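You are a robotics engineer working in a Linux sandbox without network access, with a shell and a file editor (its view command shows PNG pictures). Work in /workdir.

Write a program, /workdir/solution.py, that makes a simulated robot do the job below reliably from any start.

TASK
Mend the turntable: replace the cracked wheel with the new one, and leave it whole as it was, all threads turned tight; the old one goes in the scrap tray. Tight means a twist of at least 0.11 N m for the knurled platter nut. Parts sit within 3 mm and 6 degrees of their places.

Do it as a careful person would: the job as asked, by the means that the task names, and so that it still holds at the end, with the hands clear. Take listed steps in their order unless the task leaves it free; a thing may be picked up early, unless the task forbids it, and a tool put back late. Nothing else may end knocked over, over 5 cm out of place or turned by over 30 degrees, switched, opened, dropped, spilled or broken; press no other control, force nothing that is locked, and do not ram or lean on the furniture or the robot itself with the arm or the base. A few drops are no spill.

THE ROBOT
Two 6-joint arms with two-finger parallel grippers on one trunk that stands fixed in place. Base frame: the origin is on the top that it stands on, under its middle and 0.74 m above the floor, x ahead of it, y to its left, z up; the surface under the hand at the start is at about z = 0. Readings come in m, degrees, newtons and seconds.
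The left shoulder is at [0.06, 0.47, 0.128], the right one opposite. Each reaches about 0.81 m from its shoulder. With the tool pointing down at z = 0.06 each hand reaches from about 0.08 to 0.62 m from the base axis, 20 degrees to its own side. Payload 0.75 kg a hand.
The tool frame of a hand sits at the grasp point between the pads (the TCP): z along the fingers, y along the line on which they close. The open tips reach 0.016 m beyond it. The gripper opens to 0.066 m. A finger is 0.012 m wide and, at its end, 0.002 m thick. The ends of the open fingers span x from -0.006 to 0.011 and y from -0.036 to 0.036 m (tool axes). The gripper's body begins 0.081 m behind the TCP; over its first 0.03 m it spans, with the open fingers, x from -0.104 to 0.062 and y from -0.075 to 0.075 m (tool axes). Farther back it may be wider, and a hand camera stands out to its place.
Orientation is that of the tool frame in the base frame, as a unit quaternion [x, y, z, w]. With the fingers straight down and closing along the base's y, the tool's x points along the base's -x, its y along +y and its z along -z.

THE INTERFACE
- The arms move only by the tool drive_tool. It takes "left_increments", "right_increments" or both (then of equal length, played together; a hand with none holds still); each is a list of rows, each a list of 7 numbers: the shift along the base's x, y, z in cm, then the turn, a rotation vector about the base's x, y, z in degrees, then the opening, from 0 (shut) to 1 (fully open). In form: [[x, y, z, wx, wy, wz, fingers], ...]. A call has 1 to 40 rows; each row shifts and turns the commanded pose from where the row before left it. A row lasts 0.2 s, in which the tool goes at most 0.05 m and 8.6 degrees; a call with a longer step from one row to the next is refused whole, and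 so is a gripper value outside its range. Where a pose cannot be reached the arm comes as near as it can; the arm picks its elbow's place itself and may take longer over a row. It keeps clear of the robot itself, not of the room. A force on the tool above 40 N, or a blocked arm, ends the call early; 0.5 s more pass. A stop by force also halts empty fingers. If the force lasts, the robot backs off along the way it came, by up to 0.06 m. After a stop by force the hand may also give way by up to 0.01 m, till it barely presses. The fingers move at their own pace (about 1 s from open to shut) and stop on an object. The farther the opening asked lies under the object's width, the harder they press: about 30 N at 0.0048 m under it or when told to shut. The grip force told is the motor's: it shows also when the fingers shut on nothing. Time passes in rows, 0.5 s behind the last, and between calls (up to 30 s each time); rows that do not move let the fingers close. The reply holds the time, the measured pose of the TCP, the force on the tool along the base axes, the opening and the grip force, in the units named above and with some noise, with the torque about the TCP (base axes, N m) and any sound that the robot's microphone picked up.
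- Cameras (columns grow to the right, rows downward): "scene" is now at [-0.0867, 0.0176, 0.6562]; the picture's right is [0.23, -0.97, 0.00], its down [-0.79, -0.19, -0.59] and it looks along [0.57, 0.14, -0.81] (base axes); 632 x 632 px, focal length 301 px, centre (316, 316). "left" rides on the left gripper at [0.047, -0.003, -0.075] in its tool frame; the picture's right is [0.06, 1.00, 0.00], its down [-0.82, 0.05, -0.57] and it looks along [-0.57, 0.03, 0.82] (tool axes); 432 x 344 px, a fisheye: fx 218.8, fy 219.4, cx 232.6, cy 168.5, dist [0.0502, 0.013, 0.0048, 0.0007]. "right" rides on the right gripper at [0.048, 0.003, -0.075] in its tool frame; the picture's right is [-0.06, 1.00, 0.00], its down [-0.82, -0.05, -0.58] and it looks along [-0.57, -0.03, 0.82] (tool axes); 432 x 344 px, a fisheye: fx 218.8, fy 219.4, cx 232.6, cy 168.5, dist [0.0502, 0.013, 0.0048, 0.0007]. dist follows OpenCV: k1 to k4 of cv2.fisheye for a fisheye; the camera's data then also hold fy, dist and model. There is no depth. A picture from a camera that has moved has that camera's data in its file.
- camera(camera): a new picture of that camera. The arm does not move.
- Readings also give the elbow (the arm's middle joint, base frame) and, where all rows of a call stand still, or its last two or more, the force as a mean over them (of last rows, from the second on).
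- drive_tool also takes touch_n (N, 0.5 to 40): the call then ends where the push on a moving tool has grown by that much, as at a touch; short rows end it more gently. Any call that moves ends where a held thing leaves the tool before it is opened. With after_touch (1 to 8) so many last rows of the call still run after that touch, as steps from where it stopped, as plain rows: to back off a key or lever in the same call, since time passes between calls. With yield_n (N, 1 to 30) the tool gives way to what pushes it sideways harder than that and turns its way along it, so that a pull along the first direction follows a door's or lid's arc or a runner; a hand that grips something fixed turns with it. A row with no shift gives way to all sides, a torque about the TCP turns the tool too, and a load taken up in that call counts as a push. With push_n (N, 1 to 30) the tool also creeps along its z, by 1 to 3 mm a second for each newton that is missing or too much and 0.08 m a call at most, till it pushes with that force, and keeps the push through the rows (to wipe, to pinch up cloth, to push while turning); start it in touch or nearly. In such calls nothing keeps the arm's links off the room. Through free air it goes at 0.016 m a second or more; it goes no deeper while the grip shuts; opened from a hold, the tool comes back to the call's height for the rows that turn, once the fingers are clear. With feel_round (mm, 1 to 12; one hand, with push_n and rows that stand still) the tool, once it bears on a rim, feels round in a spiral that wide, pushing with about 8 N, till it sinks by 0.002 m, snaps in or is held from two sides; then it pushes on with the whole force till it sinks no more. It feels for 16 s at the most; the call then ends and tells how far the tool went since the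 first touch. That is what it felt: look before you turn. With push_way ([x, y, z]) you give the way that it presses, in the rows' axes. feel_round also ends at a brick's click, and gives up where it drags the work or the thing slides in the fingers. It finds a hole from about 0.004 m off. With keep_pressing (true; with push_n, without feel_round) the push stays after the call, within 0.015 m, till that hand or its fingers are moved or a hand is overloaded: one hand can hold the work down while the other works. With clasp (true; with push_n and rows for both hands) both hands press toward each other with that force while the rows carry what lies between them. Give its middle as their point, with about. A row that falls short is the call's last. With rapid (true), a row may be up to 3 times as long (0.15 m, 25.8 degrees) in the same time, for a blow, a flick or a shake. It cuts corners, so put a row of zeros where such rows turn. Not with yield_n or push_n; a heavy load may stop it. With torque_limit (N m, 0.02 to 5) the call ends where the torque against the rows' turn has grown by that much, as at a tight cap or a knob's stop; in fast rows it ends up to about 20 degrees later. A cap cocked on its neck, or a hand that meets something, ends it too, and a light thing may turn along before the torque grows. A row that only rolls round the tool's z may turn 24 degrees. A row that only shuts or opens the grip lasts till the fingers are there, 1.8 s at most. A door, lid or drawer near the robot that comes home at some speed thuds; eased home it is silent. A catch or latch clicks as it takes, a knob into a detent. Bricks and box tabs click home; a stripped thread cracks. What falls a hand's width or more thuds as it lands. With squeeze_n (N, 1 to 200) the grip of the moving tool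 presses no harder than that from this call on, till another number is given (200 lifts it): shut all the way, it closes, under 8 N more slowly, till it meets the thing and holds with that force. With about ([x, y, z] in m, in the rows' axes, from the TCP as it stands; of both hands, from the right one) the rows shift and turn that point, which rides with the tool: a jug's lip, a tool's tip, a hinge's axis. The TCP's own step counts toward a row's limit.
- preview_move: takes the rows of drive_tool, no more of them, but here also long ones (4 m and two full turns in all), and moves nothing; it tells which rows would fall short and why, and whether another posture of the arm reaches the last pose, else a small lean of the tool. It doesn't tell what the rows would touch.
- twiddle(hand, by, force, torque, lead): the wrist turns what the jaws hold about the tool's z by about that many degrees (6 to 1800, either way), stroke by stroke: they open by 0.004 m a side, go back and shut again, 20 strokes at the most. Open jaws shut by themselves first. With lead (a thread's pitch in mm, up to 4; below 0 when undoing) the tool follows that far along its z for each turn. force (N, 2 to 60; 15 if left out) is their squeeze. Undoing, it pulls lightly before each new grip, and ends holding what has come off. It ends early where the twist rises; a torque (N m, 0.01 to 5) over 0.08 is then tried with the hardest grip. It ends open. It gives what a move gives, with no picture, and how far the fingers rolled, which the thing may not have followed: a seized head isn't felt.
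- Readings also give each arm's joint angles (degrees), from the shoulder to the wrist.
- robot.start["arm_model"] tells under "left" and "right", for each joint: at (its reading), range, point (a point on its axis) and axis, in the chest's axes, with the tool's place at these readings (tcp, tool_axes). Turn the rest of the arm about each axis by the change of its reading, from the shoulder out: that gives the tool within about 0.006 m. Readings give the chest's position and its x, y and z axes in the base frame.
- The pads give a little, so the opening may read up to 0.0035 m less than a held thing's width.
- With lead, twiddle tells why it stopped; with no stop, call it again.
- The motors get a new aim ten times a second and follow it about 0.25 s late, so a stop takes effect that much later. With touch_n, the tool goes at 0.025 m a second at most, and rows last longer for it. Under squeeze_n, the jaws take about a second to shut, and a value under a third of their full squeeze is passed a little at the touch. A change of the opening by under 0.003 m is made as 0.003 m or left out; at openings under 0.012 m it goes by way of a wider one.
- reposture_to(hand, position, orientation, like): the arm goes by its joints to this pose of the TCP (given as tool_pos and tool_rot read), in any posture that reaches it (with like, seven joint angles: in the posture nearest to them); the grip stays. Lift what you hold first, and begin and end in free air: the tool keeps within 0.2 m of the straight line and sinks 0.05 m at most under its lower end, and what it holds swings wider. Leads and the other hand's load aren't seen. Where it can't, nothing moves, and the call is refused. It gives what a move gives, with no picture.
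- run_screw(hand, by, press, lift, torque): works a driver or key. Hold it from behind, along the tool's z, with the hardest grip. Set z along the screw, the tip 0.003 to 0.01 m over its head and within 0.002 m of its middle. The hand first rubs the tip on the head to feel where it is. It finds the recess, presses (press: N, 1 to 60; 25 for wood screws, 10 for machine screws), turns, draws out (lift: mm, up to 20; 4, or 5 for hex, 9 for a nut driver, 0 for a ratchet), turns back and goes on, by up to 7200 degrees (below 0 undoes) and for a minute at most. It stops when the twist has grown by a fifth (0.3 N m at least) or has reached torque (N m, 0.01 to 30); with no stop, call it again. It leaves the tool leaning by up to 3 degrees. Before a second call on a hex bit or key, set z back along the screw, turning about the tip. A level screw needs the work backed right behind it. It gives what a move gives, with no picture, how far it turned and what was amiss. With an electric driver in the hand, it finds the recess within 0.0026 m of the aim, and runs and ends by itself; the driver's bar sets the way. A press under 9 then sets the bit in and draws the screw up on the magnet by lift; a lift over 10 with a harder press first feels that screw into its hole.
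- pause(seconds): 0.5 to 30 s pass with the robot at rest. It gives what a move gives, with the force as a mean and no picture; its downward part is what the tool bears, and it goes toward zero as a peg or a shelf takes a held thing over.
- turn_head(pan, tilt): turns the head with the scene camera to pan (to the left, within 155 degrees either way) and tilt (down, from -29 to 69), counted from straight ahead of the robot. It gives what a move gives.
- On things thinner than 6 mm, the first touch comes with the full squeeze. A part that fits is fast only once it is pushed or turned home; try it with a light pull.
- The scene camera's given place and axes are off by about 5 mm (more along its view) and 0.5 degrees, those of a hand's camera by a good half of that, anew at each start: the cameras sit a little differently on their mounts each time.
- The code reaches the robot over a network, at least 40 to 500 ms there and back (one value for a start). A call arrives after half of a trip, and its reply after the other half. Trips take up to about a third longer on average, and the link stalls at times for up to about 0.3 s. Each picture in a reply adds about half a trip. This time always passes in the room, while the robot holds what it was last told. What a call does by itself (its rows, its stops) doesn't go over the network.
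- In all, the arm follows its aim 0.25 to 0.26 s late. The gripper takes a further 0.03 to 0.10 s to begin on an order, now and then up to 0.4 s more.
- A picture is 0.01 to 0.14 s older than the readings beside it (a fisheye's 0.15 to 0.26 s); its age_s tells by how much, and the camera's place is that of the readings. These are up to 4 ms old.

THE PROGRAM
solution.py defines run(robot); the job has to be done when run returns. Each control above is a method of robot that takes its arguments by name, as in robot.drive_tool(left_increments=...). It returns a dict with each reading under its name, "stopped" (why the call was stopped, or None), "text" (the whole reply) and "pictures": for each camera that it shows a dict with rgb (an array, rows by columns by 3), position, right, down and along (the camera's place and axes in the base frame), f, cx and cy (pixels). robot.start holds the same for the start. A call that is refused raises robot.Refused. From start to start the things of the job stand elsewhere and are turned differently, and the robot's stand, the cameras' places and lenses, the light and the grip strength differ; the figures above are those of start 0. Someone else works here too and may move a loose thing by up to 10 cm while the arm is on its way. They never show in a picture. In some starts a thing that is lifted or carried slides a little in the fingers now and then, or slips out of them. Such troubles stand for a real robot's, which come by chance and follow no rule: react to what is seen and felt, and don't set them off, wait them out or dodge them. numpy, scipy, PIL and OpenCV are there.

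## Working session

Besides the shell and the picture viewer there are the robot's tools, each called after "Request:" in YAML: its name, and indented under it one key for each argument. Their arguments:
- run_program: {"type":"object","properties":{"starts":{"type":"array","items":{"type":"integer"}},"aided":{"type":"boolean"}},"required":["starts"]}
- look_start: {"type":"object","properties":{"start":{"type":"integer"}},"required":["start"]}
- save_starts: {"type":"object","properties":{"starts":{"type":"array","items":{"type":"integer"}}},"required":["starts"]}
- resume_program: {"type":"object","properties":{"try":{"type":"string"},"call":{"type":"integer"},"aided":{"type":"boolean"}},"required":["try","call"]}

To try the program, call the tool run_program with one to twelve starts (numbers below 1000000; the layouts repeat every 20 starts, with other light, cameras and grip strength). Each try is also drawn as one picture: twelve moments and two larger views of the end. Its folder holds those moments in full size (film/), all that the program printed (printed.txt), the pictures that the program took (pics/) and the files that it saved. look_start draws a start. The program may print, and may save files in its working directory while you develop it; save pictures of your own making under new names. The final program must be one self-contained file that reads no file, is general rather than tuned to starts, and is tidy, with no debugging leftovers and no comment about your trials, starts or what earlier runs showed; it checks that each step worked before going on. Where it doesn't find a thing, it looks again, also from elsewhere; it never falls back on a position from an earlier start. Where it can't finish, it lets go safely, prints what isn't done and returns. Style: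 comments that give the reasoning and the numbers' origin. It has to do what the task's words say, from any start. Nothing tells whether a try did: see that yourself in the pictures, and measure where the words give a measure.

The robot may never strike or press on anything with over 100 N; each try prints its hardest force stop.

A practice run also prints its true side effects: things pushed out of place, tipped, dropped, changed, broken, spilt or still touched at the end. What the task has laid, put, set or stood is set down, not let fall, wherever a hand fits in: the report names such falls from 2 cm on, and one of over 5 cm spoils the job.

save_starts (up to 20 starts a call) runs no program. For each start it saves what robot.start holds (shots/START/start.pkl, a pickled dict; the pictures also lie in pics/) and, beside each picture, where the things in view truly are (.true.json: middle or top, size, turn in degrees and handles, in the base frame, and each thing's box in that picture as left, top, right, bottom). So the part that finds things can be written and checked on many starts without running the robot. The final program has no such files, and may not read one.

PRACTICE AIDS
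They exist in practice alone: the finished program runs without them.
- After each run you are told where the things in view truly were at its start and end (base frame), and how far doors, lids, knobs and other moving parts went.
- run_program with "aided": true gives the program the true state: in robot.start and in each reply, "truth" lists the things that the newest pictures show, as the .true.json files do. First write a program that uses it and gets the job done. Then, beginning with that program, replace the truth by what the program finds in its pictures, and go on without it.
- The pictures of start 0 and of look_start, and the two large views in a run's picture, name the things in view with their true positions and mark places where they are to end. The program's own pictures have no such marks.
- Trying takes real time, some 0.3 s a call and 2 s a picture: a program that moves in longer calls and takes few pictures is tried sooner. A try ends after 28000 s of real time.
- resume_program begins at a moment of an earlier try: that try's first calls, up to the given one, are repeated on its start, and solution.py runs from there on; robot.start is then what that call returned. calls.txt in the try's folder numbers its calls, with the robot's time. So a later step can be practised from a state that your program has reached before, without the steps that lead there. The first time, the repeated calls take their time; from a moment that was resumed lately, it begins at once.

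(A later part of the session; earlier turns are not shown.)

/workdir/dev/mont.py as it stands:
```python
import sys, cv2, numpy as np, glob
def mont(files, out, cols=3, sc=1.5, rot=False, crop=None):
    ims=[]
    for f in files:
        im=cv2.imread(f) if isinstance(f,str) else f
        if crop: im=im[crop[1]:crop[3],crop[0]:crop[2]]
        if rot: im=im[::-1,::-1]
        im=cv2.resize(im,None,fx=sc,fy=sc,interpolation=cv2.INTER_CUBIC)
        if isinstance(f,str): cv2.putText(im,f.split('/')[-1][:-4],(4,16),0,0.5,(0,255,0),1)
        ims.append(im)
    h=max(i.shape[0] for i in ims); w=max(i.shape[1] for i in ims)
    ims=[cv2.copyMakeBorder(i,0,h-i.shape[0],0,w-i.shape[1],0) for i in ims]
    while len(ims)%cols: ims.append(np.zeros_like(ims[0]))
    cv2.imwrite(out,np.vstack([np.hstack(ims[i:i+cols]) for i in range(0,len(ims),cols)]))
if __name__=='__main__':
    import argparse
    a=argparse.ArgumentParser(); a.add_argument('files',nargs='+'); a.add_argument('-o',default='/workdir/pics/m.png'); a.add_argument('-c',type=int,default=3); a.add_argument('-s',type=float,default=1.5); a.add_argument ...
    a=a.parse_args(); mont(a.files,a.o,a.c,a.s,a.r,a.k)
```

```bash
cd /workdir && cat src/f_job.py
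```

```text
# ----------------------------------------------------------------------------------------- the job

# The hand as a body of revolution: radius, and height above the fingertips.
HAND_PROFILE = [(0.045, 0.0), (0.065, 0.035), (0.085, 0.065), (0.12, 0.082)]
STROKE = 162  # the wrist's roll to either side; its end stops are at 175
STROKE_TURNS = 2 * STROKE / 360
TIGHT = 0.11 + 0.045  # N m: the twist that the task asks for, and the wrist's own friction
ATTEMPTS = 5  # at each step
# From over these points a hand's camera covers all that the arms can reach.
LOOKOUTS = [np.array([x, y, 0.0]) for y in (0.05, 0.30, 0.55, -0.20, -0.45) for x in (0.15, 0.32)]


class Job:
    def __init__(self, robot):
        self.robot = robot
        self.left, self.right = self.hands = Hand(robot, "left"), Hand(robot, "right")
        self.gains = self.bench = None

    def other(self, hand):
        return self.right if hand is self.left else self.left

    def nearer(self, spot):
        return min(self.hands, key=lambda hand: hand.reach(spot))

    def hand_for(self, spot, wanted):
        return wanted if wanted.reach(spot) < wanted.EASY_REACH else self.nearer(spot)

    # ---- moving about

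    def travel(self, hand, position, yaw, lean=0.0):
        """Go to a pose, passing upright 2 cm over whatever lies on the way."""
        here, stops = hand.position, []
        if norm((position - here)[:2]) > 0.02 or abs(wrap(yaw - hand.yaw)) > 10:
            part = hand.held
            profile = HAND_PROFILE + ([(part.radius + 0.02, -part.tips - self.bench.slant(part))] if part else [])
            tops = [top - above for distance, top in self.bench.obstacles(np.linspace(here, position, 60))
                    for radius, above in profile if distance.min() < radius]
            z = max(max(tops, default=0.0) + TIPS + 0.02, position[2] + 0.02)
            if here[2] < z - 0.003 or hand.lean:
                stops.append((at_height(here, z), hand.yaw, 0.0))
            if z > position[2] + 0.025 or lean:
                stops.append((at_height(position, z), yaw, 0.0))
        hand.arrive(*stops, (position, yaw, lean), speed=0.10 if hand.held else 0.18)

    def withdraw(self, hand):
        """Lift a hand and take it to the side, ahead of its shoulder."""
        rest = hand.shoulder + [0.25, 0.0, 0.10]
        if norm(hand.position - rest) > 0.03:
            lift = [(at_height(hand.position, 0.18), hand.yaw, hand.lean)] if hand.position[2] < 0.17 else []
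            hand.go(*lift, (rest, 0.0, 0.0), speed=0.2)

    def overlook(self, spot):
        """Bring the nearer hand to where its camera has a spot in full view, and return that hand."""
        hand = self.nearer(spot)
        self.withdraw(self.other(hand))
        hand.open(FULL_OPENING)
        out = toward(hand.azimuth(spot))
        position = at_height(hand.shoulder + np.clip(hand.reach(spot) - 0.04, 0.2, 0.54) * out, 0.19)
        self.travel(hand, position, self.bench.best_yaw(hand, NEW_WHEEL, position))
        return hand

    # ---- looking

    def overview(self):
        """A picture of the scene with the arms out of the way."""
        for hand in self.hands:
            self.withdraw(hand)
        data = self.robot.camera(camera="scene")["pictures"]["scene"]
        if self.gains is None:
            self.gains = colour_gains(Picture(data))
        return Picture(data, self.gains)

    def see_case(self, hand):
        """Look at the case, and put the hand's idea of its own pose right by it. Returns the picture."""
        bench, picture = self.bench, hand.look()
        past_held = deepcopy(picture)
        if hand.held:
            body = [rim(on_axis(z), hand.held.radius + 0.002, None).points for z in (0, hand.held.height)]
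            pixels = picture.pixels(place(hand.hold, np.concatenate(body)), hand.mount)
            past_held.cover(cv2.convexHull(pixels.astype(np.float32)))
        camera = inverse(bench.case) @ picture.camera
        top = next((part for part in (PLATTER, OLD_WHEEL, NEW_WHEEL) if part in bench.seated), None)
        tilt = 0.7 + np.sqrt(hand.doubt[3, 3])
        wrist = place(camera @ inverse(hand.mount), [0, 0, -hand.WRIST])

        def fit_from(swing, reaches):
            guess = pose(wrist - turn(swing) @ wrist, turn(swing)) @ camera
            return fit_outlines([(past_held, case_outlines(top))], guess, (0.008,) * 3 + (tilt, tilt, 3),
                                reaches, guess[:3, 3])

        # A narrow search is not led astray by other edges; wide ones bridge the wrist's first errors.
        narrow = fit_from([0, 0, 0], (8, 5, 3, 2))
        wide = max((fit_from([x * tilt, y * tilt, 0], (24, 14, 8, 4, 2)) for x in (0, -1, 1) for y in (0, -1, 1)),
                   key=lambda fit: fit.points)
        fit = wide if wide.points > 1.2 * narrow.points else narrow
        if fit.points < 45 or fit.share < 0.3:
            raise Trouble("the turntable is not where it was")
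        seen = bench.case @ fit.camera @ inverse(hand.mount)
        hand.learn(seen)
        # Arm and scene camera agree within 2 cm; anything beyond that is the case's own move.
        shift = hand.shift + seen[:3, 3] - hand.position
        hand.shift = at_height(np.clip(shift, -0.02, 0.02), shift[2])
        bench.case[:3, 3] += hand.shift - shift
        picture.camera = bench.case @ fit.camera
        return picture

    def see_standing(self, hand, picture, part, guess):
        """Note a part's place if it stands level near a guess. Returns whether it does."""
        # The part's size in the picture gives the hand's height, but on the dark mat its foot does not show.
        on_mat = guess[2] not in (0.0, TRAY_FLOOR_Z, DECK_Z, part.seat[2])
        spread = (0.005, 0.005, 0.0002 if on_mat else 0.004, 1, 1, 0.01)
        seen = fit_part(picture, part, pose(guess), spread, (24 if part is PLATTER else 10, 10, 6, 4, 2, 2))
        if seen is None or abs(guess[2] - seen[2, 3]) > 0.012:
            return False
        if self.bench.on_pin(guess, part):
            self.bench.seated.append(part)
        else:
            hand.shift[2] += guess[2] - seen[2, 3]
            self.bench.loose[part] = at_height(seen[:3, 3], guess[2])
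        return True

    def see_part(self, hand, part, spot):
        """Look for a part that is not held, at a spot or within 20 cm of it. Returns where it stands, or None."""
        bench = self.bench
        if part in bench.seated:
            self.see_case(hand)
            return bench.spot(part)
        picture = hand.look()
        hints = bench.hints(picture, part, spot - 0.2, spot + 0.2, 0.004 if part is PLATTER else 0.0015)
        guesses = sorted((guess for guess, _ in hints), key=lambda guess: norm(guess - spot))
        if part in bench.loose:
            guesses.append(bench.loose.pop(part))
        way_before = bench.tumbled.pop(part, UP)
        for guess in guesses:
            found, way = find_lie(picture, part, guess) if part in SMALL_PARTS else (guess, UP)
            if way is not UP:
                bench.loose[part], bench.tumbled[part] = found, way
                return found
            if self.see_standing(hand, picture, part, guess):
                return bench.spot(part)
        aslant = find_tilt(picture, part, guesses, way_before) if part is PLATTER else None
        if aslant is not None:
            bench.loose[part], bench.tumbled[part] = aslant
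        return bench.spot(part)

    def see_held(self, hand, picture):
        """Measure how the part lies in the fingers, down which it may slide. Returns whether it lies square."""
        part, tool = hand.held, picture.camera @ inverse(hand.mount)
        if part in self.bench.tumbled:
            return False
        for slid in np.arange(0, part.height - part.tips, 0.005):
            seen = fit_part(picture, part, tool @ pose(on_axis(slid)) @ hand.hold,
                            (0.002, 0.001, 0.002, 1, 2, 0.01), (12, 7, 4, 2, 2))
            if seen is not None:
                seen = inverse(tool) @ seen
                hand.hold[:3, 3] = seen[:3, 3]
                return seen[2, 2] < -np.cos(np.radians(5))
        return False

    def see_tray(self, hand):
        picture = hand.look()
        fit = fit_outlines([(picture, tray_outlines)], inverse(self.bench.tray) @ picture.camera,
                           (0.015, 0.015, 0.002, 0.5, 0.5, 6), (36, 20, 10, 5, 2))
        if fit.points < 35:
            self.bench.tray = None
            raise Trouble("the tray is not where it was")
        self.bench.tray = upright(picture.camera @ inverse(fit.camera))

    def scene_hints(self, picture, part):
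        """The places where a picture of the scene may show a part, the likeliest first."""
        hints = self.bench.hints(picture, part, WORK_LOW, WORK_HIGH, 0.004 if part is PLATTER else 0.002)
        return [spot for spot, _ in sorted(hints, key=lambda hint: -hint[1])]

    def locate(self, part):
        """Where a part stands. A lost one is sought where the scene camera hints at it, then everywhere."""
        if self.bench.spot(part) is None:
            for spot in self.scene_hints(self.overview(), part)[:3] + LOOKOUTS:
                if self.see_part(self.overlook(spot), part, at_height(spot, 0)) is not None:
                    break
            else:
                raise Trouble(f"the {part.name} is nowhere in sight")
        return self.bench.spot(part)

    def is_seated(self, part):
        """Whether a part is on its pin. One that has slipped out of the fingers may be back there."""
        self.locate(part)
        return part in self.bench.seated

    def locate_tray(self):
        bench, lookouts = self.bench, iter(LOOKOUTS)
        if bench.tray is None:
            bench.tray = find_tray(self.overview(), bench.case)
        while bench.tray is None:
            spot = next(lookouts, None)
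            if spot is None:
                raise Trouble("the tray is nowhere in sight")
            bench.tray = find_tray(self.overlook(spot).look(), bench.case)
        return bench.tray[:3, 3]

    # ---- handling

    def grip_point(self, part, spot, yaw, lean=0.0):
        """The tool's position for taking a part: 2 mm aside puts it on the middle of the pads.

        The nut is turned, so it has to be on the wrist's axis.
        """
        middle = [0.0 if part is NUT else 0.002, 0.0, TIPS + part.tips - part.height / 2]
        return spot + on_axis(part.height / 2) - pointing(yaw, lean) @ middle

    def seat_yaw(self, part):
        """At the pin the fingers keep clear of the motor's shaft, and the camera has motor and spindle in view."""
        azimuth = self.left.azimuth(self.bench.seat(part))
        if part in (NUT, PLATTER):
            return azimuth
        return azimuth + np.clip(wrap(heading(-self.bench.case[:3, 1]) - azimuth), -STROKE, STROKE)

    def reach_round(self, hand, part, yaw=None, higher=0.0):
        """Bring the open fingers round a part, looking as they come nearer. Returns where it stands."""
        def see():
            seen = self.see_part(hand, part, spot)
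            if seen is None or (hand.lean_for(seen) > 8 and self.nearer(seen) is not hand):
                raise Trouble(f"the {part.name} is not where it was")
            return seen

        def aim(above=0.0):
            return self.grip_point(part, spot, yaw) + (higher + above) * UP

        hand.open(part.width + ROOM)
        clear = part.height - part.tips + 0.012
        spot, free_yaw = self.bench.spot(part), yaw is None
        for look in range(7):
            if free_yaw and (look == 0 or norm((spot - hand.position)[:2]) > 0.02):
                yaw = self.bench.best_yaw(hand, part, self.grip_point(part, spot, 0))
            self.travel(hand, aim(clear + (0.015 if look == 0 else 0)), yaw)
            spot = see()
            tilt = norm(turn_vector(hand.tool[:3, :3] @ hand.stance(aim(), yaw)[:3, :3].T)[:2])
            way = self.bench.tumbled.get(part, UP)
            swing = wrap(2 * (heading(way) - yaw)) / 2  # the pads have to lie along the part's axis
            if abs(swing) * norm(way[:2]) > 8:
                yaw += swing - 180 * np.fix(wrap(yaw + swing - hand.azimuth(spot)) / STROKE)
            elif norm((aim() - hand.position)[:2]) < 0.003 and tilt < 1 + 0.5 * look:
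                break
        hand.creep(aim(0.004))
        spot = see()
        if norm((aim() - hand.position)[:2]) > 0.007:
            raise Trouble(f"the {part.name} is not between the fingers")
        hand.creep(aim(), within=0.0008)
        return spot

    def grip(self, hand, part, spot):
        hand.open(0)
        if hand.width < part.width / 2:
            self.bench.forget(part)
        if abs(hand.width - part.width + 0.0015) > 0.003:  # the pads give by 0 to 3.5 mm
            raise Trouble(f"the fingers missed the {part.name}")
        hand.held, hand.hold = part, inverse(hand.tool) @ pose(spot)
        hand.hold[1, 3] = 0.0  # the fingers centre it

    def lift(self, hand, part, spot):
        seated = part in self.bench.seated
        self.grip(hand, part, spot)
        self.bench.forget(part)
        hand.rise(0.012 + part.depth * seated)

    def take(self, hand, part, yaw=None):
        self.withdraw(self.other(hand))
        self.lift(hand, part, self.reach_round(hand, part, self.seat_yaw(part) if part in self.bench.seated else yaw))

    def fetch(self, hand, part):
        """Get a part squarely into a hand. If it is too far or lies askew, it is set down and taken anew."""
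        for _ in range(3):
            if all(h.held is not part for h in self.hands):
                self.take(self.hand_for(self.locate(part), hand), part)
            holder = hand if hand.held is part else self.other(hand)
            if holder is hand and part in SMALL_PARTS and part in self.bench.tumbled:
                self.stand_up(hand, part)
            if self.see_held(holder, holder.look()) and holder is hand:
                return
            between_arms = at_height(self.left.shoulder + self.right.shoulder, 0) / 2 + [0.2, 0, 0]
            near = hand.position if holder is hand else between_arms
            self.set_down(holder, self.bench.free_spot(part, {hand, holder}, near))
        raise Trouble(f"the {part.name} does not lie square in the fingers")

    def stand_up(self, hand, part):
        """Tip a tumbled nut or cap a quarter turn at a time, by setting it down with the hand leaning.

        From its side it falls on an end beyond 36 degrees, from an end on its side beyond 60. The
        hand leans sideways, for outward its wrist would come straight.
        """
        spot = self.bench.free_spot(part, [hand], hand.position, leaning=True)
        yaw = hand.azimuth(spot) + 90
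        for _ in range(5):
            if self.bench.tumbled[part] is DOWN:
                self.set_down(hand, spot, yaw)
                seen = self.reach_round(hand, part, yaw)  # leaning back, the camera would look into the glare
                self.travel(hand, self.grip_point(part, seen, yaw, -30), yaw, -30)
                self.lift(hand, part, seen)
            self.set_down(hand, spot, yaw, 47)  # any farther, and the camera would touch down
            self.take(hand, part, yaw)
            if part not in self.bench.tumbled:
                return
        raise Trouble(f"the {part.name} cannot be stood up")

    def over(self, hand, spot, yaw, lean=0.0):
        """The tool's position that puts the held part on a spot."""
        near = abs(wrap(yaw - hand.yaw)) < 5 and lean == hand.lean and norm((spot - hand.position)[:2]) < 0.02
        return spot - (hand.tool if near else hand.stance(spot + TIPS * UP, yaw, lean))[:3, :3] @ hand.hold[:3, 3]

    def let_go(self, hand):
        part = hand.held
        hand.relax()
        hand.open(part.width + ROOM)
        hand.rise(part.height - part.tips + 0.015)
        hand.anchor()

    def set_down(self, hand, spot, yaw=None, lean=0.0):
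        part = hand.held
        self.withdraw(self.other(hand))
        if yaw is None:
            yaw = self.bench.best_yaw(hand, part, self.grip_point(part, spot, 0))
        # Tilted, it comes down on its edge first.
        early = max(self.bench.slant(part), part.radius * np.sin(np.radians(lean)))
        self.travel(hand, self.over(hand, spot, yaw, lean) + (early + 0.02) * UP, yaw, lean)
        self.see_held(hand, hand.look())
        aim = self.over(hand, spot, yaw, lean)
        hand.creep(aim + (early + 0.008) * UP)
        if not hand.press(aim - 0.015 * UP):
            raise Trouble(f"nothing takes the {part.name}'s weight")
        self.bench.loose[part] = at_height(place(hand.tool, hand.hold[:3, 3]), spot[2])
        self.let_go(hand)

    def park(self, part, near):
        """Set a part down out of the way, where the left hand finds it again."""
        self.fetch(self.left, part)
        self.set_down(self.left, self.bench.free_spot(part, [self.left], near))

    def proud(self):
        """How far the part in the left hand stands above its seat."""
        return place(self.left.tool, self.left.hold[:3, 3])[2] - self.left.held.seat[2]

    def slide_on(self, roll=0):
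        """Line the left hand's part up with its pin, and lower it till something stops it."""
        hand, part = self.left, self.left.held
        yaw = self.seat_yaw(part) + roll

        def aim(above):
            return self.over(hand, self.bench.seat(part) + above * UP, yaw)

        def look():
            # The platter hides the case from the camera; the cap does not show against the brass wheel.
            picture = hand.look() if part is PLATTER else self.see_case(hand)
            if part is not CAP and not self.see_held(hand, picture):
                raise Trouble(f"the {part.name} has turned in the fingers")

        self.withdraw(self.right)
        for _ in range(5):
            self.travel(hand, aim(part.depth + 0.015), yaw)
            look()
            if norm((aim(0) - hand.position)[:2]) < 0.002:
                break
        hand.creep(aim(part.depth + 0.005), within=0.0008)
        look()
        hand.creep(aim(part.depth + 0.001), within=0.0005)
        hand.press(aim(-0.008))

    # ---- the steps

    def prepare(self):
        """Find the things, and each camera's place on its hand."""
        # The head first looks a little to the left, where the arms leave most in view.
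        for pan, tilt in ((10, 56), (35, 50), (-20, 50)):
            self.robot.turn_head(pan=pan, tilt=tilt)
            picture = self.overview()
            case = find_case(picture)
            if case is not None:
                break
        else:
            raise Trouble("the turntable is not in sight")
        self.bench = Bench(picture, case)
        for spot in self.scene_hints(picture, NEW_WHEEL)[:1]:
            self.bench.loose[NEW_WHEEL] = spot
        for hand in self.hands:
            hand.anchor()
            hand.calibrate()

    def unscrew(self):
        """Turn the nut anticlockwise stroke by stroke, till a light pull lifts it off."""
        hand, yaw = self.left, self.seat_yaw(NUT)
        self.travel(hand, self.bench.seat(NUT) + 0.075 * UP, yaw)
        self.see_case(hand)
        spot = self.reach_round(hand, NUT, yaw)
        hand.relax()
        for stroke in range(14):
            hand.roll_to(-STROKE)
            self.grip(hand, NUT, spot)
            hand.roll_to(STROKE)
            spot = spot + STROKE_TURNS * PITCH * UP
            hand.hold = inverse(hand.tool) @ pose(spot)
            if (stroke + 1) * STROKE_TURNS > THREAD_TURNS and hand.pull(5):
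                return self.bench.forget(NUT)
            hand.open(NUT.width + 0.010)
        raise Trouble("the nut does not come off")

    def remove_nut(self):
        if self.is_seated(NUT):
            self.unscrew()
        self.park(NUT, (self.bench.seat(NUT) + self.left.shoulder + [0.25, 0, 0]) / 2)

    def remove_platter(self):
        self.park(PLATTER, self.left.shoulder + [0.28, 0.0, 0.0])

    def brace_pose(self, back, up):
        """A pose of the right hand with its fingertips near the place where it holds the case down."""
        hand, case = self.right, self.bench.case
        side = np.clip(wrap(heading(hand.shoulder - self.bench.seat(CAP)) - heading(case[:3, 0])), -12, 40)
        tip = place(case, PIN + DECK_Z * UP + 0.115 * toward(side))
        yaw = hand.azimuth(tip)
        lean = max(33.0, hand.lean_for(tip + 0.01 * UP))
        return tip - hand.stance(tip, yaw, lean)[:3, :3] @ [0.008, 0, TIPS] - back * toward(yaw) + up * UP, yaw, lean

    def pull_cap(self, force):
        """Returns whether the cap came off. If it pops just as the pull ends, a light one lifts it."""
        self.left.sounds = ""
        return self.left.pull(force) or ("pop" in self.left.sounds and self.left.pull(5))

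    def pull_cap_braced(self):
        """Pull the cap with up to 28 N, more than the case's weight holds: the right hand presses it down."""
        left, right, middle = self.left, self.right, self.bench.case[:3, 3]
        self.withdraw(left)
        yaw = right.azimuth(middle)
        self.travel(right, middle - 0.13 * toward(yaw) + 0.19 * UP, yaw)
        self.see_case(right)
        right.go(self.brace_pose(0.07, 0.06))
        right.open(0)
        # The left hand's slim side, with the camera, faces the right hand.
        self.grip(left, CAP, self.reach_round(left, CAP, right.azimuth(self.bench.seat(CAP))))
        right.go(self.brace_pose(0.02, 0.05), self.brace_pose(0.0, 0.03), self.brace_pose(0.0, 0.008), speed=0.08)
        if not right.press(self.brace_pose(0.0, -0.015)[0]):
            raise Trouble("the right hand does not meet the deck")
        right.bear_down(22)
        freed = self.pull_cap(28)
        if freed:
            self.bench.forget(CAP)
        right.relax()
        right.go(self.brace_pose(0.0, 0.03), self.brace_pose(0.02, 0.05), self.brace_pose(0.07, 0.07), speed=0.08)
        self.withdraw(right)
        if not freed:
            raise Trouble("the cap does not come off")

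    def remove_cap(self):
        hand = self.left
        if self.is_seated(CAP):
            self.grip(hand, CAP, self.reach_round(hand, CAP, self.seat_yaw(CAP)))
            if not self.pull_cap(10):  # the case begins to tip at about 18 N
                self.let_go(hand)
                self.pull_cap_braced()
            self.bench.forget(CAP)
        self.park(CAP, place(self.bench.case, [-0.085, 0.05, 0.0]))

    def scrap_wheel(self):
        bench = self.bench
        hand = self.hand_for(self.locate_tray(), self.left)
        self.fetch(hand, OLD_WHEEL)
        self.withdraw(self.other(hand))
        # The fingers open along the tray's length.
        yaw = min(heading(bench.tray[:3, 1]) + np.array([0, 180]),
                  key=lambda yaw: abs(wrap(yaw - hand.azimuth(bench.tray[:3, 3]))))
        self.travel(hand, bench.tray[:3, 3] + 0.09 * UP, yaw)
        self.see_tray(hand)
        self.set_down(hand, at_height(bench.tray[:3, 3], TRAY_FLOOR_Z), yaw)
        spot = self.see_part(hand, OLD_WHEEL, bench.spot(OLD_WHEEL))
        if spot is None or beyond_box(spot, bench.tray, TRAY_HALF) > -OLD_WHEEL.radius:
            raise Trouble("the cracked wheel is not in the tray")

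    def fit_loosely(self, part):
        """Put the part in the left hand on its pin, and let go of it."""
        self.slide_on()
        for _ in range(3):  # the platter may catch on the spindle's tip, on its shoulder and on the wheel
            if self.proud() > 0.002:
                self.left.feel(0.003, 8)
        if abs(self.proud()) > 0.003:
            raise Trouble(f"the {part.name} does not go down its pin")
        self.bench.seated.append(part)
        self.let_go(self.left)

    def fit_wheel(self):
        self.fetch(self.left, NEW_WHEEL)
        self.fit_loosely(NEW_WHEEL)

    def push_home(self):
        """Push down harder and harder, to just under the robot's limit of 40 N. Returns whether the cap snapped in."""
        hand = self.left
        for _ in range(10):
            if "snap" in hand.sounds or hand.force[2] > 34:
                break
            hand.strain(37)
        return "snap" in hand.sounds

    def fit_cap(self):
        hand = self.left
        if not self.is_seated(CAP):
            self.fetch(hand, CAP)
            hand.sounds = ""
            self.slide_on()
            if self.proud() > 0.0025:  # on its pin it sinks to within 2 mm before it needs a push
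                hand.feel(0.002, 12)
            if not self.push_home() and hand.pull(10):
                raise Trouble("the cap does not go on its pin")
            self.bench.seated.append(CAP)
            self.let_go(hand)
        if "snap" not in hand.sounds:
            self.press_cap()

    def press_cap(self):
        """A cap that sticks part way may have slid in the pads; the shut fingertips press it home."""
        hand, yaw = self.left, self.seat_yaw(CAP)

        def aim(above):
            return self.bench.seat(CAP) + (CAP.height + TIPS + above) * UP + 0.002 * toward(yaw)

        for _ in range(2):
            self.travel(hand, aim(0.015), yaw)
            self.see_case(hand)
        hand.open(0)
        hand.creep(aim(0.005))
        hand.press(aim(-0.004))
        snapped = self.push_home()
        hand.relax()
        hand.rise(0.02)
        if not snapped:
            raise Trouble("the cap does not snap on")

    def fit_platter(self):
        """The platter hides the case from the camera, so the empty hand first learns its way to the spindle."""
        hand = self.left
        spot = self.bench.seat(PLATTER) + (PLATTER.depth + 0.015) * UP
        for _ in range(2):
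            self.travel(hand, self.grip_point(PLATTER, spot, self.seat_yaw(PLATTER)), self.seat_yaw(PLATTER))
            self.see_case(hand)
        shift = hand.shift.copy()
        self.fetch(hand, PLATTER)
        hand.shift = shift
        self.fit_loosely(PLATTER)

    def start_nut(self):
        """Press the nut lightly on the spindle and give it one stroke; it must then bear a light pull."""
        hand = self.left
        if self.is_seated(NUT):
            self.unscrew()
        self.fetch(hand, NUT)
        self.slide_on(STROKE)
        hand.roll_to(-STROKE)
        if hand.pull(5):
            raise Trouble("the nut does not take the thread")
        self.bench.seated.append(NUT)
        self.let_go(hand)

    def wind(self):
        """One clockwise stroke in steps. Returns the highest twist, as the mean of three readings.

        The twist builds up over the nut's last 30 degrees; from there on the steps are small, for the
        thread's sake. Near 0.2 N m the pads begin to slip over the knurling.
        """
        hand, twists = self.left, []
        while hand.roll > 10 - STROKE:
            hand.roll_by(-15 if len(twists) >= 3 and max(twists[-3:]) < 0.09 else -2.5)
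            twists.append(hand.torque[2])
            if sum(twists[-3:]) / 3 > 0.2 or sum(twist > 0.12 for twist in twists) > 14:
                break
        return np.convolve(twists, [1 / 3] * 3).max()

    def tighten_nut(self):
        hand = self.left
        spot = self.reach_round(hand, NUT, self.seat_yaw(NUT), higher=0.0025)  # the nut draws the hand down with it
        hand.relax()
        for _ in range(THREAD_TURNS + 3):
            hand.roll_to(STROKE)
            self.grip(hand, NUT, spot)
            twist = self.wind()
            if twist > TIGHT:
                print(f"The nut is tight; the wrist read {twist:.2f} N m.")
                return self.let_go(hand)
            hand.open(NUT.width + 0.010)
        raise Trouble("the nut does not get tight")

    def stand_clear(self):
        if find_case(self.overview(), self.bench.case) is None:
            raise Trouble("the turntable is not in sight")

    def steps(self):
        return [self.prepare, self.remove_nut, self.remove_platter, self.remove_cap, self.scrap_wheel, self.fit_wheel,
                self.fit_cap, self.fit_platter, self.start_nut, self.tighten_nut, self.stand_clear]

    # ---- when something goes wrong

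    def recover(self):
        """Let go of what is fast on the case, look again, set down whatever else is held, and draw back."""
        for hand in (self.left, self.right):
            hand.relax()
            part = hand.held
            if part is not None and part not in self.bench.seated:
                off = place(hand.tool, hand.hold[:3, 3]) - self.bench.seat(part)
                if norm(off[:2]) < 0.008 and off[2] < part.depth and not hand.pull(10):
                    self.bench.seated.append(part)
            if part is None or part in self.bench.seated:
                hand.open(hand.width + ROOM)
        for hand in (self.right, self.left):
            self.withdraw(hand)
            hand.anchor()
        if self.bench is not None:
            case = find_case(self.overview(), self.bench.case)
            self.bench.case = self.bench.case if case is None else case
        for hand in self.hands:
            if hand.held:
                self.set_down(hand, self.bench.free_spot(hand.held, [hand], hand.position))
                self.withdraw(hand)

    def attempt(self, step):
        """Try a step a few times, with a fresh start after each trouble. Returns whether it worked."""
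        for troubles in range(ATTEMPTS):
            try:
                if troubles:
                    self.recover()
                step()
                return True
            except (Trouble, self.robot.Refused) as trouble:
                print(f"Trouble in {step.__name__}: {trouble}")
        return False


def run(robot):
    job = Job(robot)
    steps = job.steps()
    while steps and job.attempt(steps[0]):
        steps.pop(0)
    if steps:
        job.attempt(job.recover)
        print("Not done:", ", ".join(step.__name__.replace("_", " ") for step in steps))
    else:
        print("The turntable is mended, and the cracked wheel lies in the tray.")
```

```bash
cd /workdir && sed -n 30,100p src/d_arm.py; cat src/z_debug.py; cat dev/x_wheel.py; cat dev/x_drop.py; cat dev/x_plat.py
```

```text
    """An arm's six joints, from the model that the robot gives."""

    JOINTS = [0, 1, 3, 4, 5, 6]  # the model's third joint is fixed

    def __init__(self, model, chest):
        self.rest = np.array(model["at"])[self.JOINTS]
        self.points = np.array(model["point"])[self.JOINTS] + chest
        self.axes = unit(np.array(model["axis"])[self.JOINTS])
        tool_axes = Rotation.from_matrix(np.transpose(model["tool_axes"])).as_matrix()
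        self.tool = pose(np.array(model["tcp"]) + chest, tool_axes)

    def forward(self, angles):
        """The tool's pose, and its shift and turn for a degree of each joint."""
        links = [np.eye(4)]
        for point, spin in zip(self.points, turn(self.axes * (angles - self.rest)[:, None])):
            links.append(links[-1] @ pose(point - spin @ point, spin))
        tool = links[-1] @ self.tool
        axes = np.array([link[:3, :3] @ axis for link, axis in zip(links, self.axes)])
        levers = tool[:3, 3] - [place(link, point) for link, point in zip(links, self.points)]
        return tool, np.hstack([np.radians(np.cross(axes, levers)), axes]).T

    def solve(self, target, angles):
        """The joint angles near the given ones that put the tool at a pose."""
        for _ in range(30):
            tool, rates = self.forward(angles)
            step = np.linalg.solve(rates, difference(target, tool))
            angles = angles + step / max(1, abs(step).max() / 15)
            if abs(step).max() < 0.02:
                return angles
        raise Trouble("a pose is out of the arm's reach")


def difference(target, tool):
    """The shift and the turn, about the base's axes, from one pose to another."""
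    return np.r_[target[:3, 3] - tool[:3, 3], turn_vector(target[:3, :3] @ tool[:3, :3].T)]


class Hand:
    """One arm with its gripper and camera.

    Its joints stick, and their gears have play. Both are taken up by ending every approach with
    each joint turning the same way; a pose then repeats within a millimetre.
    """

    FRICTION = np.array([0.15, 0.6, 0.35, 0.25, 0.22, 0.1])  # how far each joint trails its aim
    STIFFNESS = np.array([2.6, 3.5, 3.5, 0.9, 0.9, 0.06])  # N m for a degree
    # The ways that shoulder, elbow and wrist turn as the tool sinks; the two joints that swing it
    # sideways work against each other.
    INWARD = np.array([1, 1, 1, -1, -1, 0])
    LEAD = 1.8  # degrees of run-up, more than the gears' play
    STRETCH = 0.595  # shoulder to wrist, with the elbow still bent by 22 degrees
    WRIST = 0.200  # wrist to tool
    EASY_REACH = 0.56  # with the fingers straight down and the arm not yet near its full stretch

    def __init__(self, robot, side):
        self.robot, self.side = robot, side
        self.chain = Chain(robot.start["arm_model"][side], np.array(robot.start["chest position"]))
        self.shoulder = self.chain.points[1]
        # True joint angles less the readings: about a degree at shoulder and elbow, more at the wrist.
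        self.offsets = np.zeros(6)
        self.doubt = np.diag(np.square([0.01, 0.5, 0.5, 2.5, 2.0, 2.5]))
        self.shift = np.zeros(3)  # the error in position that the offsets left at the last look
        self.way = np.ones(6)  # the way each joint last turned
        self.opening, self.lean = 1.0, 0.0
        self.sounds = ""  # what the microphone has picked up during this hand's moves
        self.gains = self.mount = None
        self.held = self.hold = None  # the part in the fingers, and its pose in the tool's frame
        self.read(robot.start)
        self.aim = self.as_read  # the robot's commanded pose
        self.yaw = heading(-self.tool[:3, 0])
        self.settle()


import pickle, base64, traceback, os
np.set_printoptions(precision=2, suppress=True, linewidth=220)
PARTS = {p.name: p for p in (NUT, PLATTER, CAP, OLD_WHEEL, NEW_WHEEL)}
TRACE = open('trace.txt', 'w')
def note(*a):
    print(*a, file=TRACE, flush=True)
class Proxy:
    def __init__(s, robot, n):
        s.quiet = None; s.robot, s.n, s.start, s.Refused, s.job, s.truth, s.last = robot, n, robot.start, robot.Refused, None, {}, robot.start
    def __getattr__(s, name):
        def f(**kw):
            r = getattr(s.robot, name)(**kw); s.n += 1
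            who = [x.name for x in traceback.extract_stack()[:-1] if x.name not in ('play', 'call', 'drive', 'run', 'w', '<module>', '_run_code', 'see', 'look')][-3:]
            if name == 'camera':
                note(f"{s.n:4d} cam {kw['camera']} {'/'.join(who)}")
                for t in r.get('truth', []):
                    if 'centre' in t:
                        v = (tuple(t['centre']), t.get('yaw'), t.get('tilt'))
                        if s.truth.get(t['name']) != v: note('        TRUTH', t['name'], *v)
                        s.truth[t['name']] = v
                return r
            if 'time' not in r:
                note(f'{s.n:4d}', name, r['text']); return r
            s.last = r
            if 'heard' in r['text']: note('        HEARD', repr(r.get('heard')))
            if s.quiet is not None and not r['stopped']:
                s.quiet.append(f"{r['left_joint angles'][6]:.0f}:{r['left_torque'][2] * 100:.0f}"); return r
            k = 'right' if 'right_increments' in kw or kw.get('hand') == 'right' else 'left'
            ex = [l[:420] for l in r['text'].split('\n') if l and not l.startswith(('left', 'right', 'chest', 'head', 'time'))]
            o = {a: b for a, b in kw.items() if 'increments' not in a and name != 'reposture_to'}
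            note(f"{s.n:4d} {r['time']:6.1f} {k[0].upper()} {'/'.join(who)} n={len(kw.get(k + '_increments', []))} p={np.array(r[k+'_tool_pos'])*1000} F={r[k+'_force']} Tz={r[k+'_torque'][2]} w={r[k+'_grip_width']*1000:.1f} q6={r[k+'_joint angles'][6]}", o or '', r['stopped'] or '', ex or '')
            return r
        return f
def wrap_method(cls, name, after):
    f = getattr(cls, name)
    def w(self, *a, **k):
        r = f(self, *a, **k); after(self, r, *a, **k); return r
    setattr(cls, name, w)
_fit = fit_outlines
FITS = []
def fit_outlines(views, camera, spread, reaches, pivot=(0, 0, 0)):
    r = _fit(views, camera, spread, reaches, pivot)
    if reaches == (24, 14, 8, 4, 2):
        WIDE.append((r, views, camera, pivot))
        if len(WIDE) < 9: return r
        b = max(WIDE, key=lambda w: w[0].points); WIDE.clear()
        if b[0].points > 1.2 * NARROW[0]: show(*b)
        return r
    NARROW[0] = r.points; show(r, views, camera, pivot); return r
WIDE, NARROW = [], [0]
def show(r, views, camera, pivot):
    note('        fit', r.points, round(r.share, 2), 'moved', (inverse(r.camera) @ np.r_[pivot, 1] - inverse(camera) @ np.r_[pivot, 1])[:3] * 1000, turn_vector(r.camera[:3, :3] @ camera[:3, :3].T))
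    p, o = views[-1]; sc = 2
    im = cv2.resize(np.clip(p.rgb[:, :, ::-1], 0, 255).astype(np.uint8), None, fx=sc, fy=sc, interpolation=cv2.INTER_CUBIC)
    for ol in o(r.camera[:3, 3]):
        for u in (p.pixels(ol.points, r.camera) + .5) * sc - .5:
            if np.abs(u).max() < 5000: cv2.circle(im, (int(round(u[0])), int(round(u[1]))), 1, (255, 0, 255), -1)
        for u in (find_edges(p, r.camera, ol, 2)[1] + .5) * sc - .5: cv2.circle(im, (int(round(u[0])), int(round(u[1]))), 1, (0, 255, 0), -1)
    FITS.append(1); cv2.imwrite(f'fit_{PROXY[0].n:04d}_{len(FITS):03d}.jpg', im, [cv2.IMWRITE_JPEG_QUALITY, 80])
PROXY = []
LOOKS = {}
wrap_method(Hand, 'look', lambda h, r: LOOKS.__setitem__(PROXY[0].n, dict(side=h.side, camera=r.camera.copy(), mount=h.mount, gains=h.gains, width=h.width, angles=h.angles, hold=h.hold, held=h.held and h.held.name, case=PROXY[0].job.bench.case.copy(), seated=[p.name for p in PROXY[0].job.bench.seated])))
wrap_method(Hand, 'creep', lambda h, r, p, *a, **k: note('        creep miss', (p - h.position) * 1000))
wrap_method(Hand, 'press', lambda h, r, *a, **k: note('        press', r, 'at', h.position * 1000, 'goal', h.tool_at(h.goal)[:3, 3] * 1000))
wrap_method(Hand, 'pull', lambda h, r, *a, **k: note('        pull', r, 'at', h.position * 1000, 'goal', h.tool_at(h.goal)[:3, 3] * 1000))
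wrap_method(Job, 'proud', lambda j, r: note('        proud', round(r * 1000, 1)))
wrap_method(Bench, 'free_spot', lambda b, r, p, *a, **k: note('        free_spot', p.name, r * 1000))
def _sc(j, r, h):
    t = inverse(j.bench.case) @ h.tool
    note('        case', j.bench.case[:2, 3] * 1000, round(heading(j.bench.case[:3, 0]), 1), 'tool in case', t[:3, 3] * 1000, 'tilt', np.degrees(t[:2, 2]), 'offs', h.offsets, 'shift', h.shift * 1000)
wrap_method(Job, 'see_case', _sc)
wrap_method(Job, 'see_part', lambda j, r, h, p, s: note('        part', p.name, *(() if r is None else (r * 1000, 'in tool', place(inverse(h.tool), r) * 1000, 'dz', round(h.shift[2] * 1000, 1), j.bench.tumbled.get(p, '')))))
_fp = fit_part
LASTFIT = [None]
def fit_part(picture, *a, **k):
    r = _fp(picture, *a, **k); LASTFIT[0] = None if r is None else inverse(picture.camera) @ r; return r
wrap_method(Job, 'see_held', lambda j, r, h, p: note('        held', r, h.held.name, h.hold[:3, 3] * 1000, 'tilt', None if LASTFIT[0] is None else np.degrees((h.mount @ LASTFIT[0])[:2, 2]), 'off seat', (place(inverse(j.bench.case) @ h.tool, h.hold[:3, 3]) - h.held.seat) * 1000))
def dump(job, i):
    d = dict(i=i, n=job.robot.n, job={k: v for k, v in job.__dict__.items() if k not in ('robot', 'left', 'right', 'hands', 'bench')}, start={k: v for k, v in job.robot.start.items() if k not in ('pictures', 'truth')})
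    d['start'].update({k: v for k, v in job.robot.last.items() if k not in ('pictures', 'truth')})
    for h in job.hands:
        d[h.side] = {k: (v.name if k == 'held' and v else v) for k, v in h.__dict__.items() if k not in ('robot', 'chain', 'reply')}
    if job.bench:
        b = d['bench'] = dict(job.bench.__dict__); b['seated'] = [p.name for p in b['seated']]; b['loose'] = {p.name: v for p, v in b['loose'].items()}; b['tumbled'] = {p.name: v for p, v in b['tumbled'].items()}
        for k in ('bare', 'tall'): b[k] = np.minimum(b[k] * 1000, 255).astype(np.uint8)
    pickle.dump(d, open(f'state_{i}.pkl', 'wb'))
def run(robot):
    import zlib
    d = pickle.loads(zlib.decompress(base64.b64decode(STATE))) if STATE else None
    P = Proxy(robot, d['n'] if d else 0); PROXY.append(P)
    if d: P.start = d['start']
    job = P.job = Job(P)
    if d:
        job.__dict__.update(d['job'])
        for h in job.hands:
            h.__dict__.update(d[h.side]); h.held = PARTS.get(h.held)
        b = job.bench = Bench.__new__(Bench); b.__dict__.update(d['bench'])
        b.seated = [PARTS[p] for p in b.seated]; b.loose = {PARTS[p]: v for p, v in b.loose.items()}; b.tumbled = {PARTS[p]: (DOWN if v[2] < -.5 else v) for p, v in d['bench'].get('tumbled', {}).items()}; b.bare = b.bare / 1000; b.tall = b.tall / 1000
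    try:
        for i, step in enumerate(job.steps()):
            if d and i < d['i']: continue
            dump(job, i)
            if i >= LAST: break
            note('=====', i, step.__name__, 'call', P.n)
            def logged():
                try: step()
                except (Trouble, robot.Refused) as e:
                    note('TROUBLE', e, [x.name for x in traceback.extract_tb(e.__traceback__) if x.name != 'w'][1:]); raise
            logged.__name__ = step.__name__
            if not job.attempt(logged):
                P.camera(camera='left'); job.attempt(job.recover); raise Trouble('gave up')
        else: dump(job, i + 1)
        extra(job)
        print('END', P.n)
    except Exception as e:
        note(traceback.format_exc()); print('FAILED', repr(e)[:200])
        try:
            P.camera(camera='left'); P.camera(camera='scene')
        except Exception: pass
    pickle.dump(LOOKS, open('looks.pkl', 'wb'))
def extra(job): pass
_rec = Job.recover
def _recover(j):
    note('   -- recover')
    try: _rec(j)
    except Trouble as e: note('TROUBLE in recover', e); raise
Job.recover = _recover
_w = Job.wind
def _wind(j):
    P = j.robot; P.quiet = []
    try: r = _w(j)
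    finally: note('        wind', ' '.join(P.quiet)); P.quiet = None
    note('        twist', round(r, 3), j.left.position * 1000); return r
Job.wind = _wind
# dev only: let go of the wheels and the platter on purpose near their pins, to test the recovery
PLAN = {}
def plan(job):
    if not PLAN:
        rng = np.random.default_rng(int(abs(job.robot.start['left_force'][0] * 1e3 + job.robot.start['left_tool_pos'][0] * 1e5 + job.robot.start['right_torque'][1] * 1e6)))
        PLAN.update({OLD_WHEEL: rng.uniform(0.005, 0.13), NEW_WHEEL: rng.uniform(0.005, 0.08), PLATTER: rng.uniform(0.005, 0.17)}); print('PLAN', [round(v, 3) for v in PLAN.values()])
    return PLAN
_play = Hand.play
def play2(h, rows, **o):
    job = PROXY[0].job; part = h.held
    if part and not o and plan(job).get(part) and (part is not PLATTER or NEW_WHEEL in job.bench.seated):
        d = norm((h.position + np.cumsum([r[:3] for r in rows], axis=0) - job.bench.seat(part))[:, :2])
        past = d > PLAN[part] if part is OLD_WHEEL else d < PLAN[part]
        if past.any():
            k = int(np.argmax(past)); PLAN[part] = None
            _play(h, rows[:k + 1])
            note('INJECT drop', part.name, round(d[k] * 1000)); h.open(part.width + 0.008); h.open(0); h.settle()
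            raise Trouble(f'the {part.name} has slipped out of the fingers')
    return _play(h, rows, **o)
Hand.play = play2
def extra(job): job.overview()
# dev only: let go of parts on purpose / spoil beliefs, to test the recovery
PLAN = {}
def plan(job):
    if not PLAN:
        rng = np.random.default_rng(int(abs(job.robot.start['left_force'][0] * 1e3 + job.robot.start['left_tool_pos'][0] * 1e5 + job.robot.start['right_torque'][1] * 1e6)))
        PLAN['rng'] = rng
        drops = [('nut', 1), ('cap', 1), ('cap', 2), ('nut', 2), ('new wheel', 1)]
        PLAN['drop'] = {(n, int(rng.integers(1, 3))): rng.uniform(0.03, 0.06) for n in ('nut', 'cap')}
        PLAN['move'] = None
        PLAN['lifts'] = {}
        note('PLAN', PLAN['drop'], PLAN['move']); print('PLAN', PLAN['drop'], PLAN['move'])
    return PLAN
_grip = Job.grip
def grip2(j, hand, part, spot):
    _grip(j, hand, part, spot); hand.z0 = hand.aim[2, 3]
    hand.key = (part.name, 1 if part in j.bench.seated or part is NEW_WHEEL else 2)
Job.grip = grip2
_play = Hand.play
def play2(h, rows, **o):
    job = PROXY[0].job
    if h.held and not o and job is not None:
        p = plan(job); height = p['drop'].get(getattr(h, 'key', None))
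        if height is not None:
            z = h.aim[2, 3] + np.cumsum([r[2] for r in rows]) - h.z0
            xy = np.cumsum([norm(r[:2]) for r in rows])
            if z.max() > height or (z.max() > 0.018 and xy[-1] > 0.03):
                k = int(np.argmax((z > height) | (xy > 0.03))); del p['drop'][h.key]
                _play(h, rows[:k + 1]); part = h.held
                note('INJECT drop', h.key, round(z[k] * 1000)); h.open(part.width + 0.008); h.open(0); h.settle()
                raise Trouble(f'the {part.name} has slipped out of the fingers')
    return _play(h, rows, **o)
Hand.play = play2
def spoil(name, step):
    f = getattr(Job, step)
    def w(j):
        p = plan(j)
        if p['move'] == name:
            p['move'] = None; d = toward(p['rng'].uniform(0, 360)) * p['rng'].uniform(0.04, 0.10); b = j.bench
            note('INJECT move', name, d * 1000)
            if name == 'tray':
                if b.tray is not None: b.tray[:3, 3] += d
            elif name == 'case': b.case[:3, 3] += d * 0.5
            else:
                s = b.loose[PARTS[name]] + d; b.loose[PARTS[name]] = s
        return f(j)
    w.__name__ = step; setattr(Job, step, w)
spoil('nut', 'start_nut'); spoil('cap', 'fit_cap'); spoil('platter', 'fit_platter'); spoil('tray', 'scrap_wheel'); spoil('case', 'remove_nut')
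# dev only: let go of the platter on purpose during its carry, to test the recovery
PLAN = {}
def plan(job):
    if not PLAN:
        rng = np.random.default_rng(int(abs(job.robot.start['left_force'][0] * 1e3 + job.robot.start['left_tool_pos'][0] * 1e5 + job.robot.start['right_torque'][1] * 1e6)))
        PLAN['far'] = rng.uniform(0.015, 0.17); print('PLAN', round(PLAN['far'], 3))
    return PLAN
_play = Hand.play
def play2(h, rows, **o):
    job = PROXY[0].job
    if h.held is PLATTER and not o and plan(job)['far']:
        d = norm((h.position + np.cumsum([r[:3] for r in rows], axis=0) - job.bench.seat(PLATTER))[:, :2])
        if d.max() > PLAN['far']:
            k = int(np.argmax(d > PLAN['far'])); PLAN['far'] = None
            _play(h, rows[:k + 1]); part = h.held
            note('INJECT drop', round(d[k] * 1000)); h.open(part.width + 0.008); h.open(0); h.settle()
            raise Trouble(f'the {part.name} has slipped out of the fingers')
    return _play(h, rows, **o)
Hand.play = play2
def extra(job): job.overview()
```

```bash
cd /workdir && cat dev/looks.py dev/t_tilt2.py dev/load.py dev/tr.sh dev/why.sh; ls runs | tail -30; ls runs/027_start2409 | head -50
```

```text
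"""pairs Hand.look records of a run with its picture files"""
import re,glob,pickle,os
def looks(run,G):
    L=pickle.load(open(f'/workdir/runs/{run}/looks.pkl','rb'))
    cams=[(int(m[1]),m[2],m[3]) for m in (re.match(r'\s*(\d+) cam (\w+) (\S*)',l) for l in open(f'/workdir/runs/{run}/trace.txt')) if m]
    files=[f for f in sorted(glob.glob(f'/workdir/runs/{run}/pics/*.png'),key=lambda f:int(os.path.basename(f).split('_')[0])) if not os.path.basename(f).startswith('000_')]
    # align from the end for resumed runs
    for off in range(len(files)-len(cams)+1):
        if all(f.endswith(f'_{c[1]}.png') for f,c in zip(files[off:],cams)) and (off==0 and cams[0][0]<8 or len(files)-len(cams)-off in (0,2)): break
    out={}
    for (n,side,who),f in zip(cams,files[off:]):
        if n in L:
            d=dict(L[n]); p=G['Picture'](G['loadpic'](f),d['gains']); p.camera=d['camera'].copy()
            np=G['np'];cv2=G['cv2']
            for corners in G['on_fingers'](G['FINGER_COVER'],d['width']):
                border=np.linspace(corners,np.roll(corners,-1,axis=0),6,axis=1).reshape(-1,3)
                border=[np.round(p.pixels(border,d['mount'])).astype(np.int32)]
                cv2.fillPoly(p.clear,border,0); cv2.polylines(p.clear,border,True,0,3)
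            d.update(pic=p,file=f,who=who); out[n]=d
    return out
# all platter looks of run 026 / 025_3913: free-tilt fit from hints alone, against truth; and false alarms for wheels
exec(open('/workdir/dev/load.py').read())
from looks import looks
import re,os,multiprocessing as mp
P={p.name:p for p in (NUT,PLATTER,CAP,OLD_WHEEL,NEW_WHEEL)}
def one(run):
    L=looks(run,globals()); st=pickle.load(open(f'/workdir/runs/{run}/state_2.pkl','rb'))
    b=Bench.__new__(Bench); b.__dict__.update(st['bench']); b.seated=[OLD_WHEEL,CAP]; b.loose={P[k]:v for k,v in b.loose.items()}; b.tumbled={}; b.bare=b.bare/1000; b.tall=b.tall/1000
    out=[]; n=None; T={}; truth={}
    for l in open(f'/workdir/runs/{run}/trace.txt'):
        m=re.match(r'\s*(\d+) cam',l)
        if m: n=int(m[1]); truth[n]=dict(T)
        m=re.match(r'\s+TRUTH (platter|new wheel|cracked wheel) \((.*)\) (\S+) (\S+)',l)
        if m: T[m[1]]=(np.array(eval(m[2])),float(m[4])); truth[n]=dict(T)
    for n in sorted(L):
        if L[n]['held'] or 'see_part' not in L[n]['who'] or n<85: continue
        p=L[n]['pic']; s=p.camera[:3,3]
        for part in (PLATTER,NEW_WHEEL,OLD_WHEEL):
            keep=b.loose.pop(part,None)
            g=[h for h,_ in b.hints(p,part,s-.2,s+.2,.004 if part is PLATTER else .0015)]
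            if keep is not None: b.loose[part]=keep
            r=find_tilt(p,part,g,UP); t=truth[n].get(part.name)
            if r is None:
                if part is PLATTER and norm((t[0]-s)[:2])<.13: out.append((run[-4:],n,'MISS',t[1],len(g)))
                continue
            err=norm((r[0]-t[0])[:2]) if t else 1; tilt=np.degrees(np.arccos(r[1][2]))
            out.append((run[-4:],n,part.name,'BAD' if err>.025 or abs(tilt-t[1])>4 else 'ok',round(err*1000),round(tilt),t and t[1]))
    return out
if __name__=='__main__':
    runs=[r for r in sorted(os.listdir('/workdir/runs')) if r[:3]=='026']
    with mp.Pool(4) as pool: res=sum(pool.map(one,runs),[])
    print(len(res),sum(r[3]=='ok' for r in res))
    for r in res:
        if r[3]!='ok': print(*r)
import sys, glob, pickle, json
sys.path.insert(0,'/workdir/dev')
exec(''.join(open(f).read() for f in sorted(glob.glob('/workdir/src/[a-y]_*.py'))))
from mont import mont
np.set_printoptions(precision=2,suppress=True,linewidth=200)
def drawo(pic,cam,outs,sc=2,reach=None,im=None):
    if im is None: im=cv2.resize(np.clip(pic.rgb[:,:,::-1],0,255).astype(np.uint8),None,fx=sc,fy=sc,interpolation=cv2.INTER_CUBIC)
    for o in outs:
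        for u in (pic.pixels(o.points,cam)+.5)*sc-.5:
            if np.abs(u).max()<5000: cv2.circle(im,(int(round(u[0])),int(round(u[1]))),1,(255,0,255),-1)
        if reach:
            for u in (find_edges(pic,cam,o,reach)[1]+.5)*sc-.5: cv2.circle(im,(int(round(u[0])),int(round(u[1]))),1,(0,255,0),-1)
    return im
def loadpic(path):
    d=json.load(open(path.replace('.png','.json'))); d['rgb']=cv2.imread(path)[:,:,::-1].copy(); return d
#!/bin/bash
# tr.sh run start from to : compact trace between step numbers
sed -n "/===== $3 /,/===== ${4:-99} /p" /workdir/runs/$1_start$2/trace.txt | sed -E 's/_run_code\///; s/ +/ /g; s/\[ /[/g; s/ \]/]/g; s/, /,/g' | cut -c1-${W:-200}
#!/bin/bash
# why.sh run start before after
grep -B${3:-10} -A${4:-2} "^TROUBLE" /workdir/runs/$1_start$2/trace.txt | sed -E 's/_run_code\///; s/ +/ /g; s/\[ /[/g; s/ \]/]/g; s/, /,/g' | cut -c1-${W:-170}
025_start3200
025_start3302
025_start3505
025_start3708
025_start3913
025_start4015
026_start2001
026_start2409
026_start2612
026_start2714
026_start2916
026_start3118
026_start3200
026_start3302
026_start3505
026_start3708
026_start3913
026_start4015
027_start2001
027_start2409
027_start2612
027_start2714
027_start2916
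027_start3118
027_start3200
027_start3302
027_start3505
027_start3708
027_start3913
027_start4015
calls.txt
film
film.png
fit_0004_001.jpg
fit_0011_002.jpg
fit_0018_003.jpg
fit_0021_004.jpg
fit_0025_005.jpg
fit_0028_006.jpg
fit_0063_007.jpg
fit_0067_008.jpg
fit_0082_009.jpg
fit_0085_010.jpg
fit_0089_011.jpg
fit_0092_012.jpg
fit_0109_013.jpg
fit_0112_014.jpg
fit_0130_015.jpg
fit_0130_016.jpg
fit_0136_017.jpg
fit_0141_018.jpg
fit_0143_019.jpg
fit_0171_020.jpg
fit_0176_021.jpg
fit_0191_022.jpg
fit_0194_023.jpg
fit_0198_024.jpg
fit_0209_025.jpg
fit_0213_026.jpg
fit_0213_027.jpg
fit_0213_028.jpg
fit_0213_029.jpg
fit_0213_030.jpg
fit_0213_031.jpg
fit_0213_032.jpg
fit_0213_033.jpg
fit_0213_034.jpg
fit_0213_035.jpg
fit_0213_036.jpg
fit_0213_037.jpg
fit_0213_038.jpg
fit_0213_039.jpg
fit_0217_040.jpg
fit_0217_041.jpg
fit_0217_042.jpg
fit_0217_043.jpg
fit_0217_044.jpg
fit_0217_045.jpg
fit_0217_046.jpg
fit_0217_047.jpg
```

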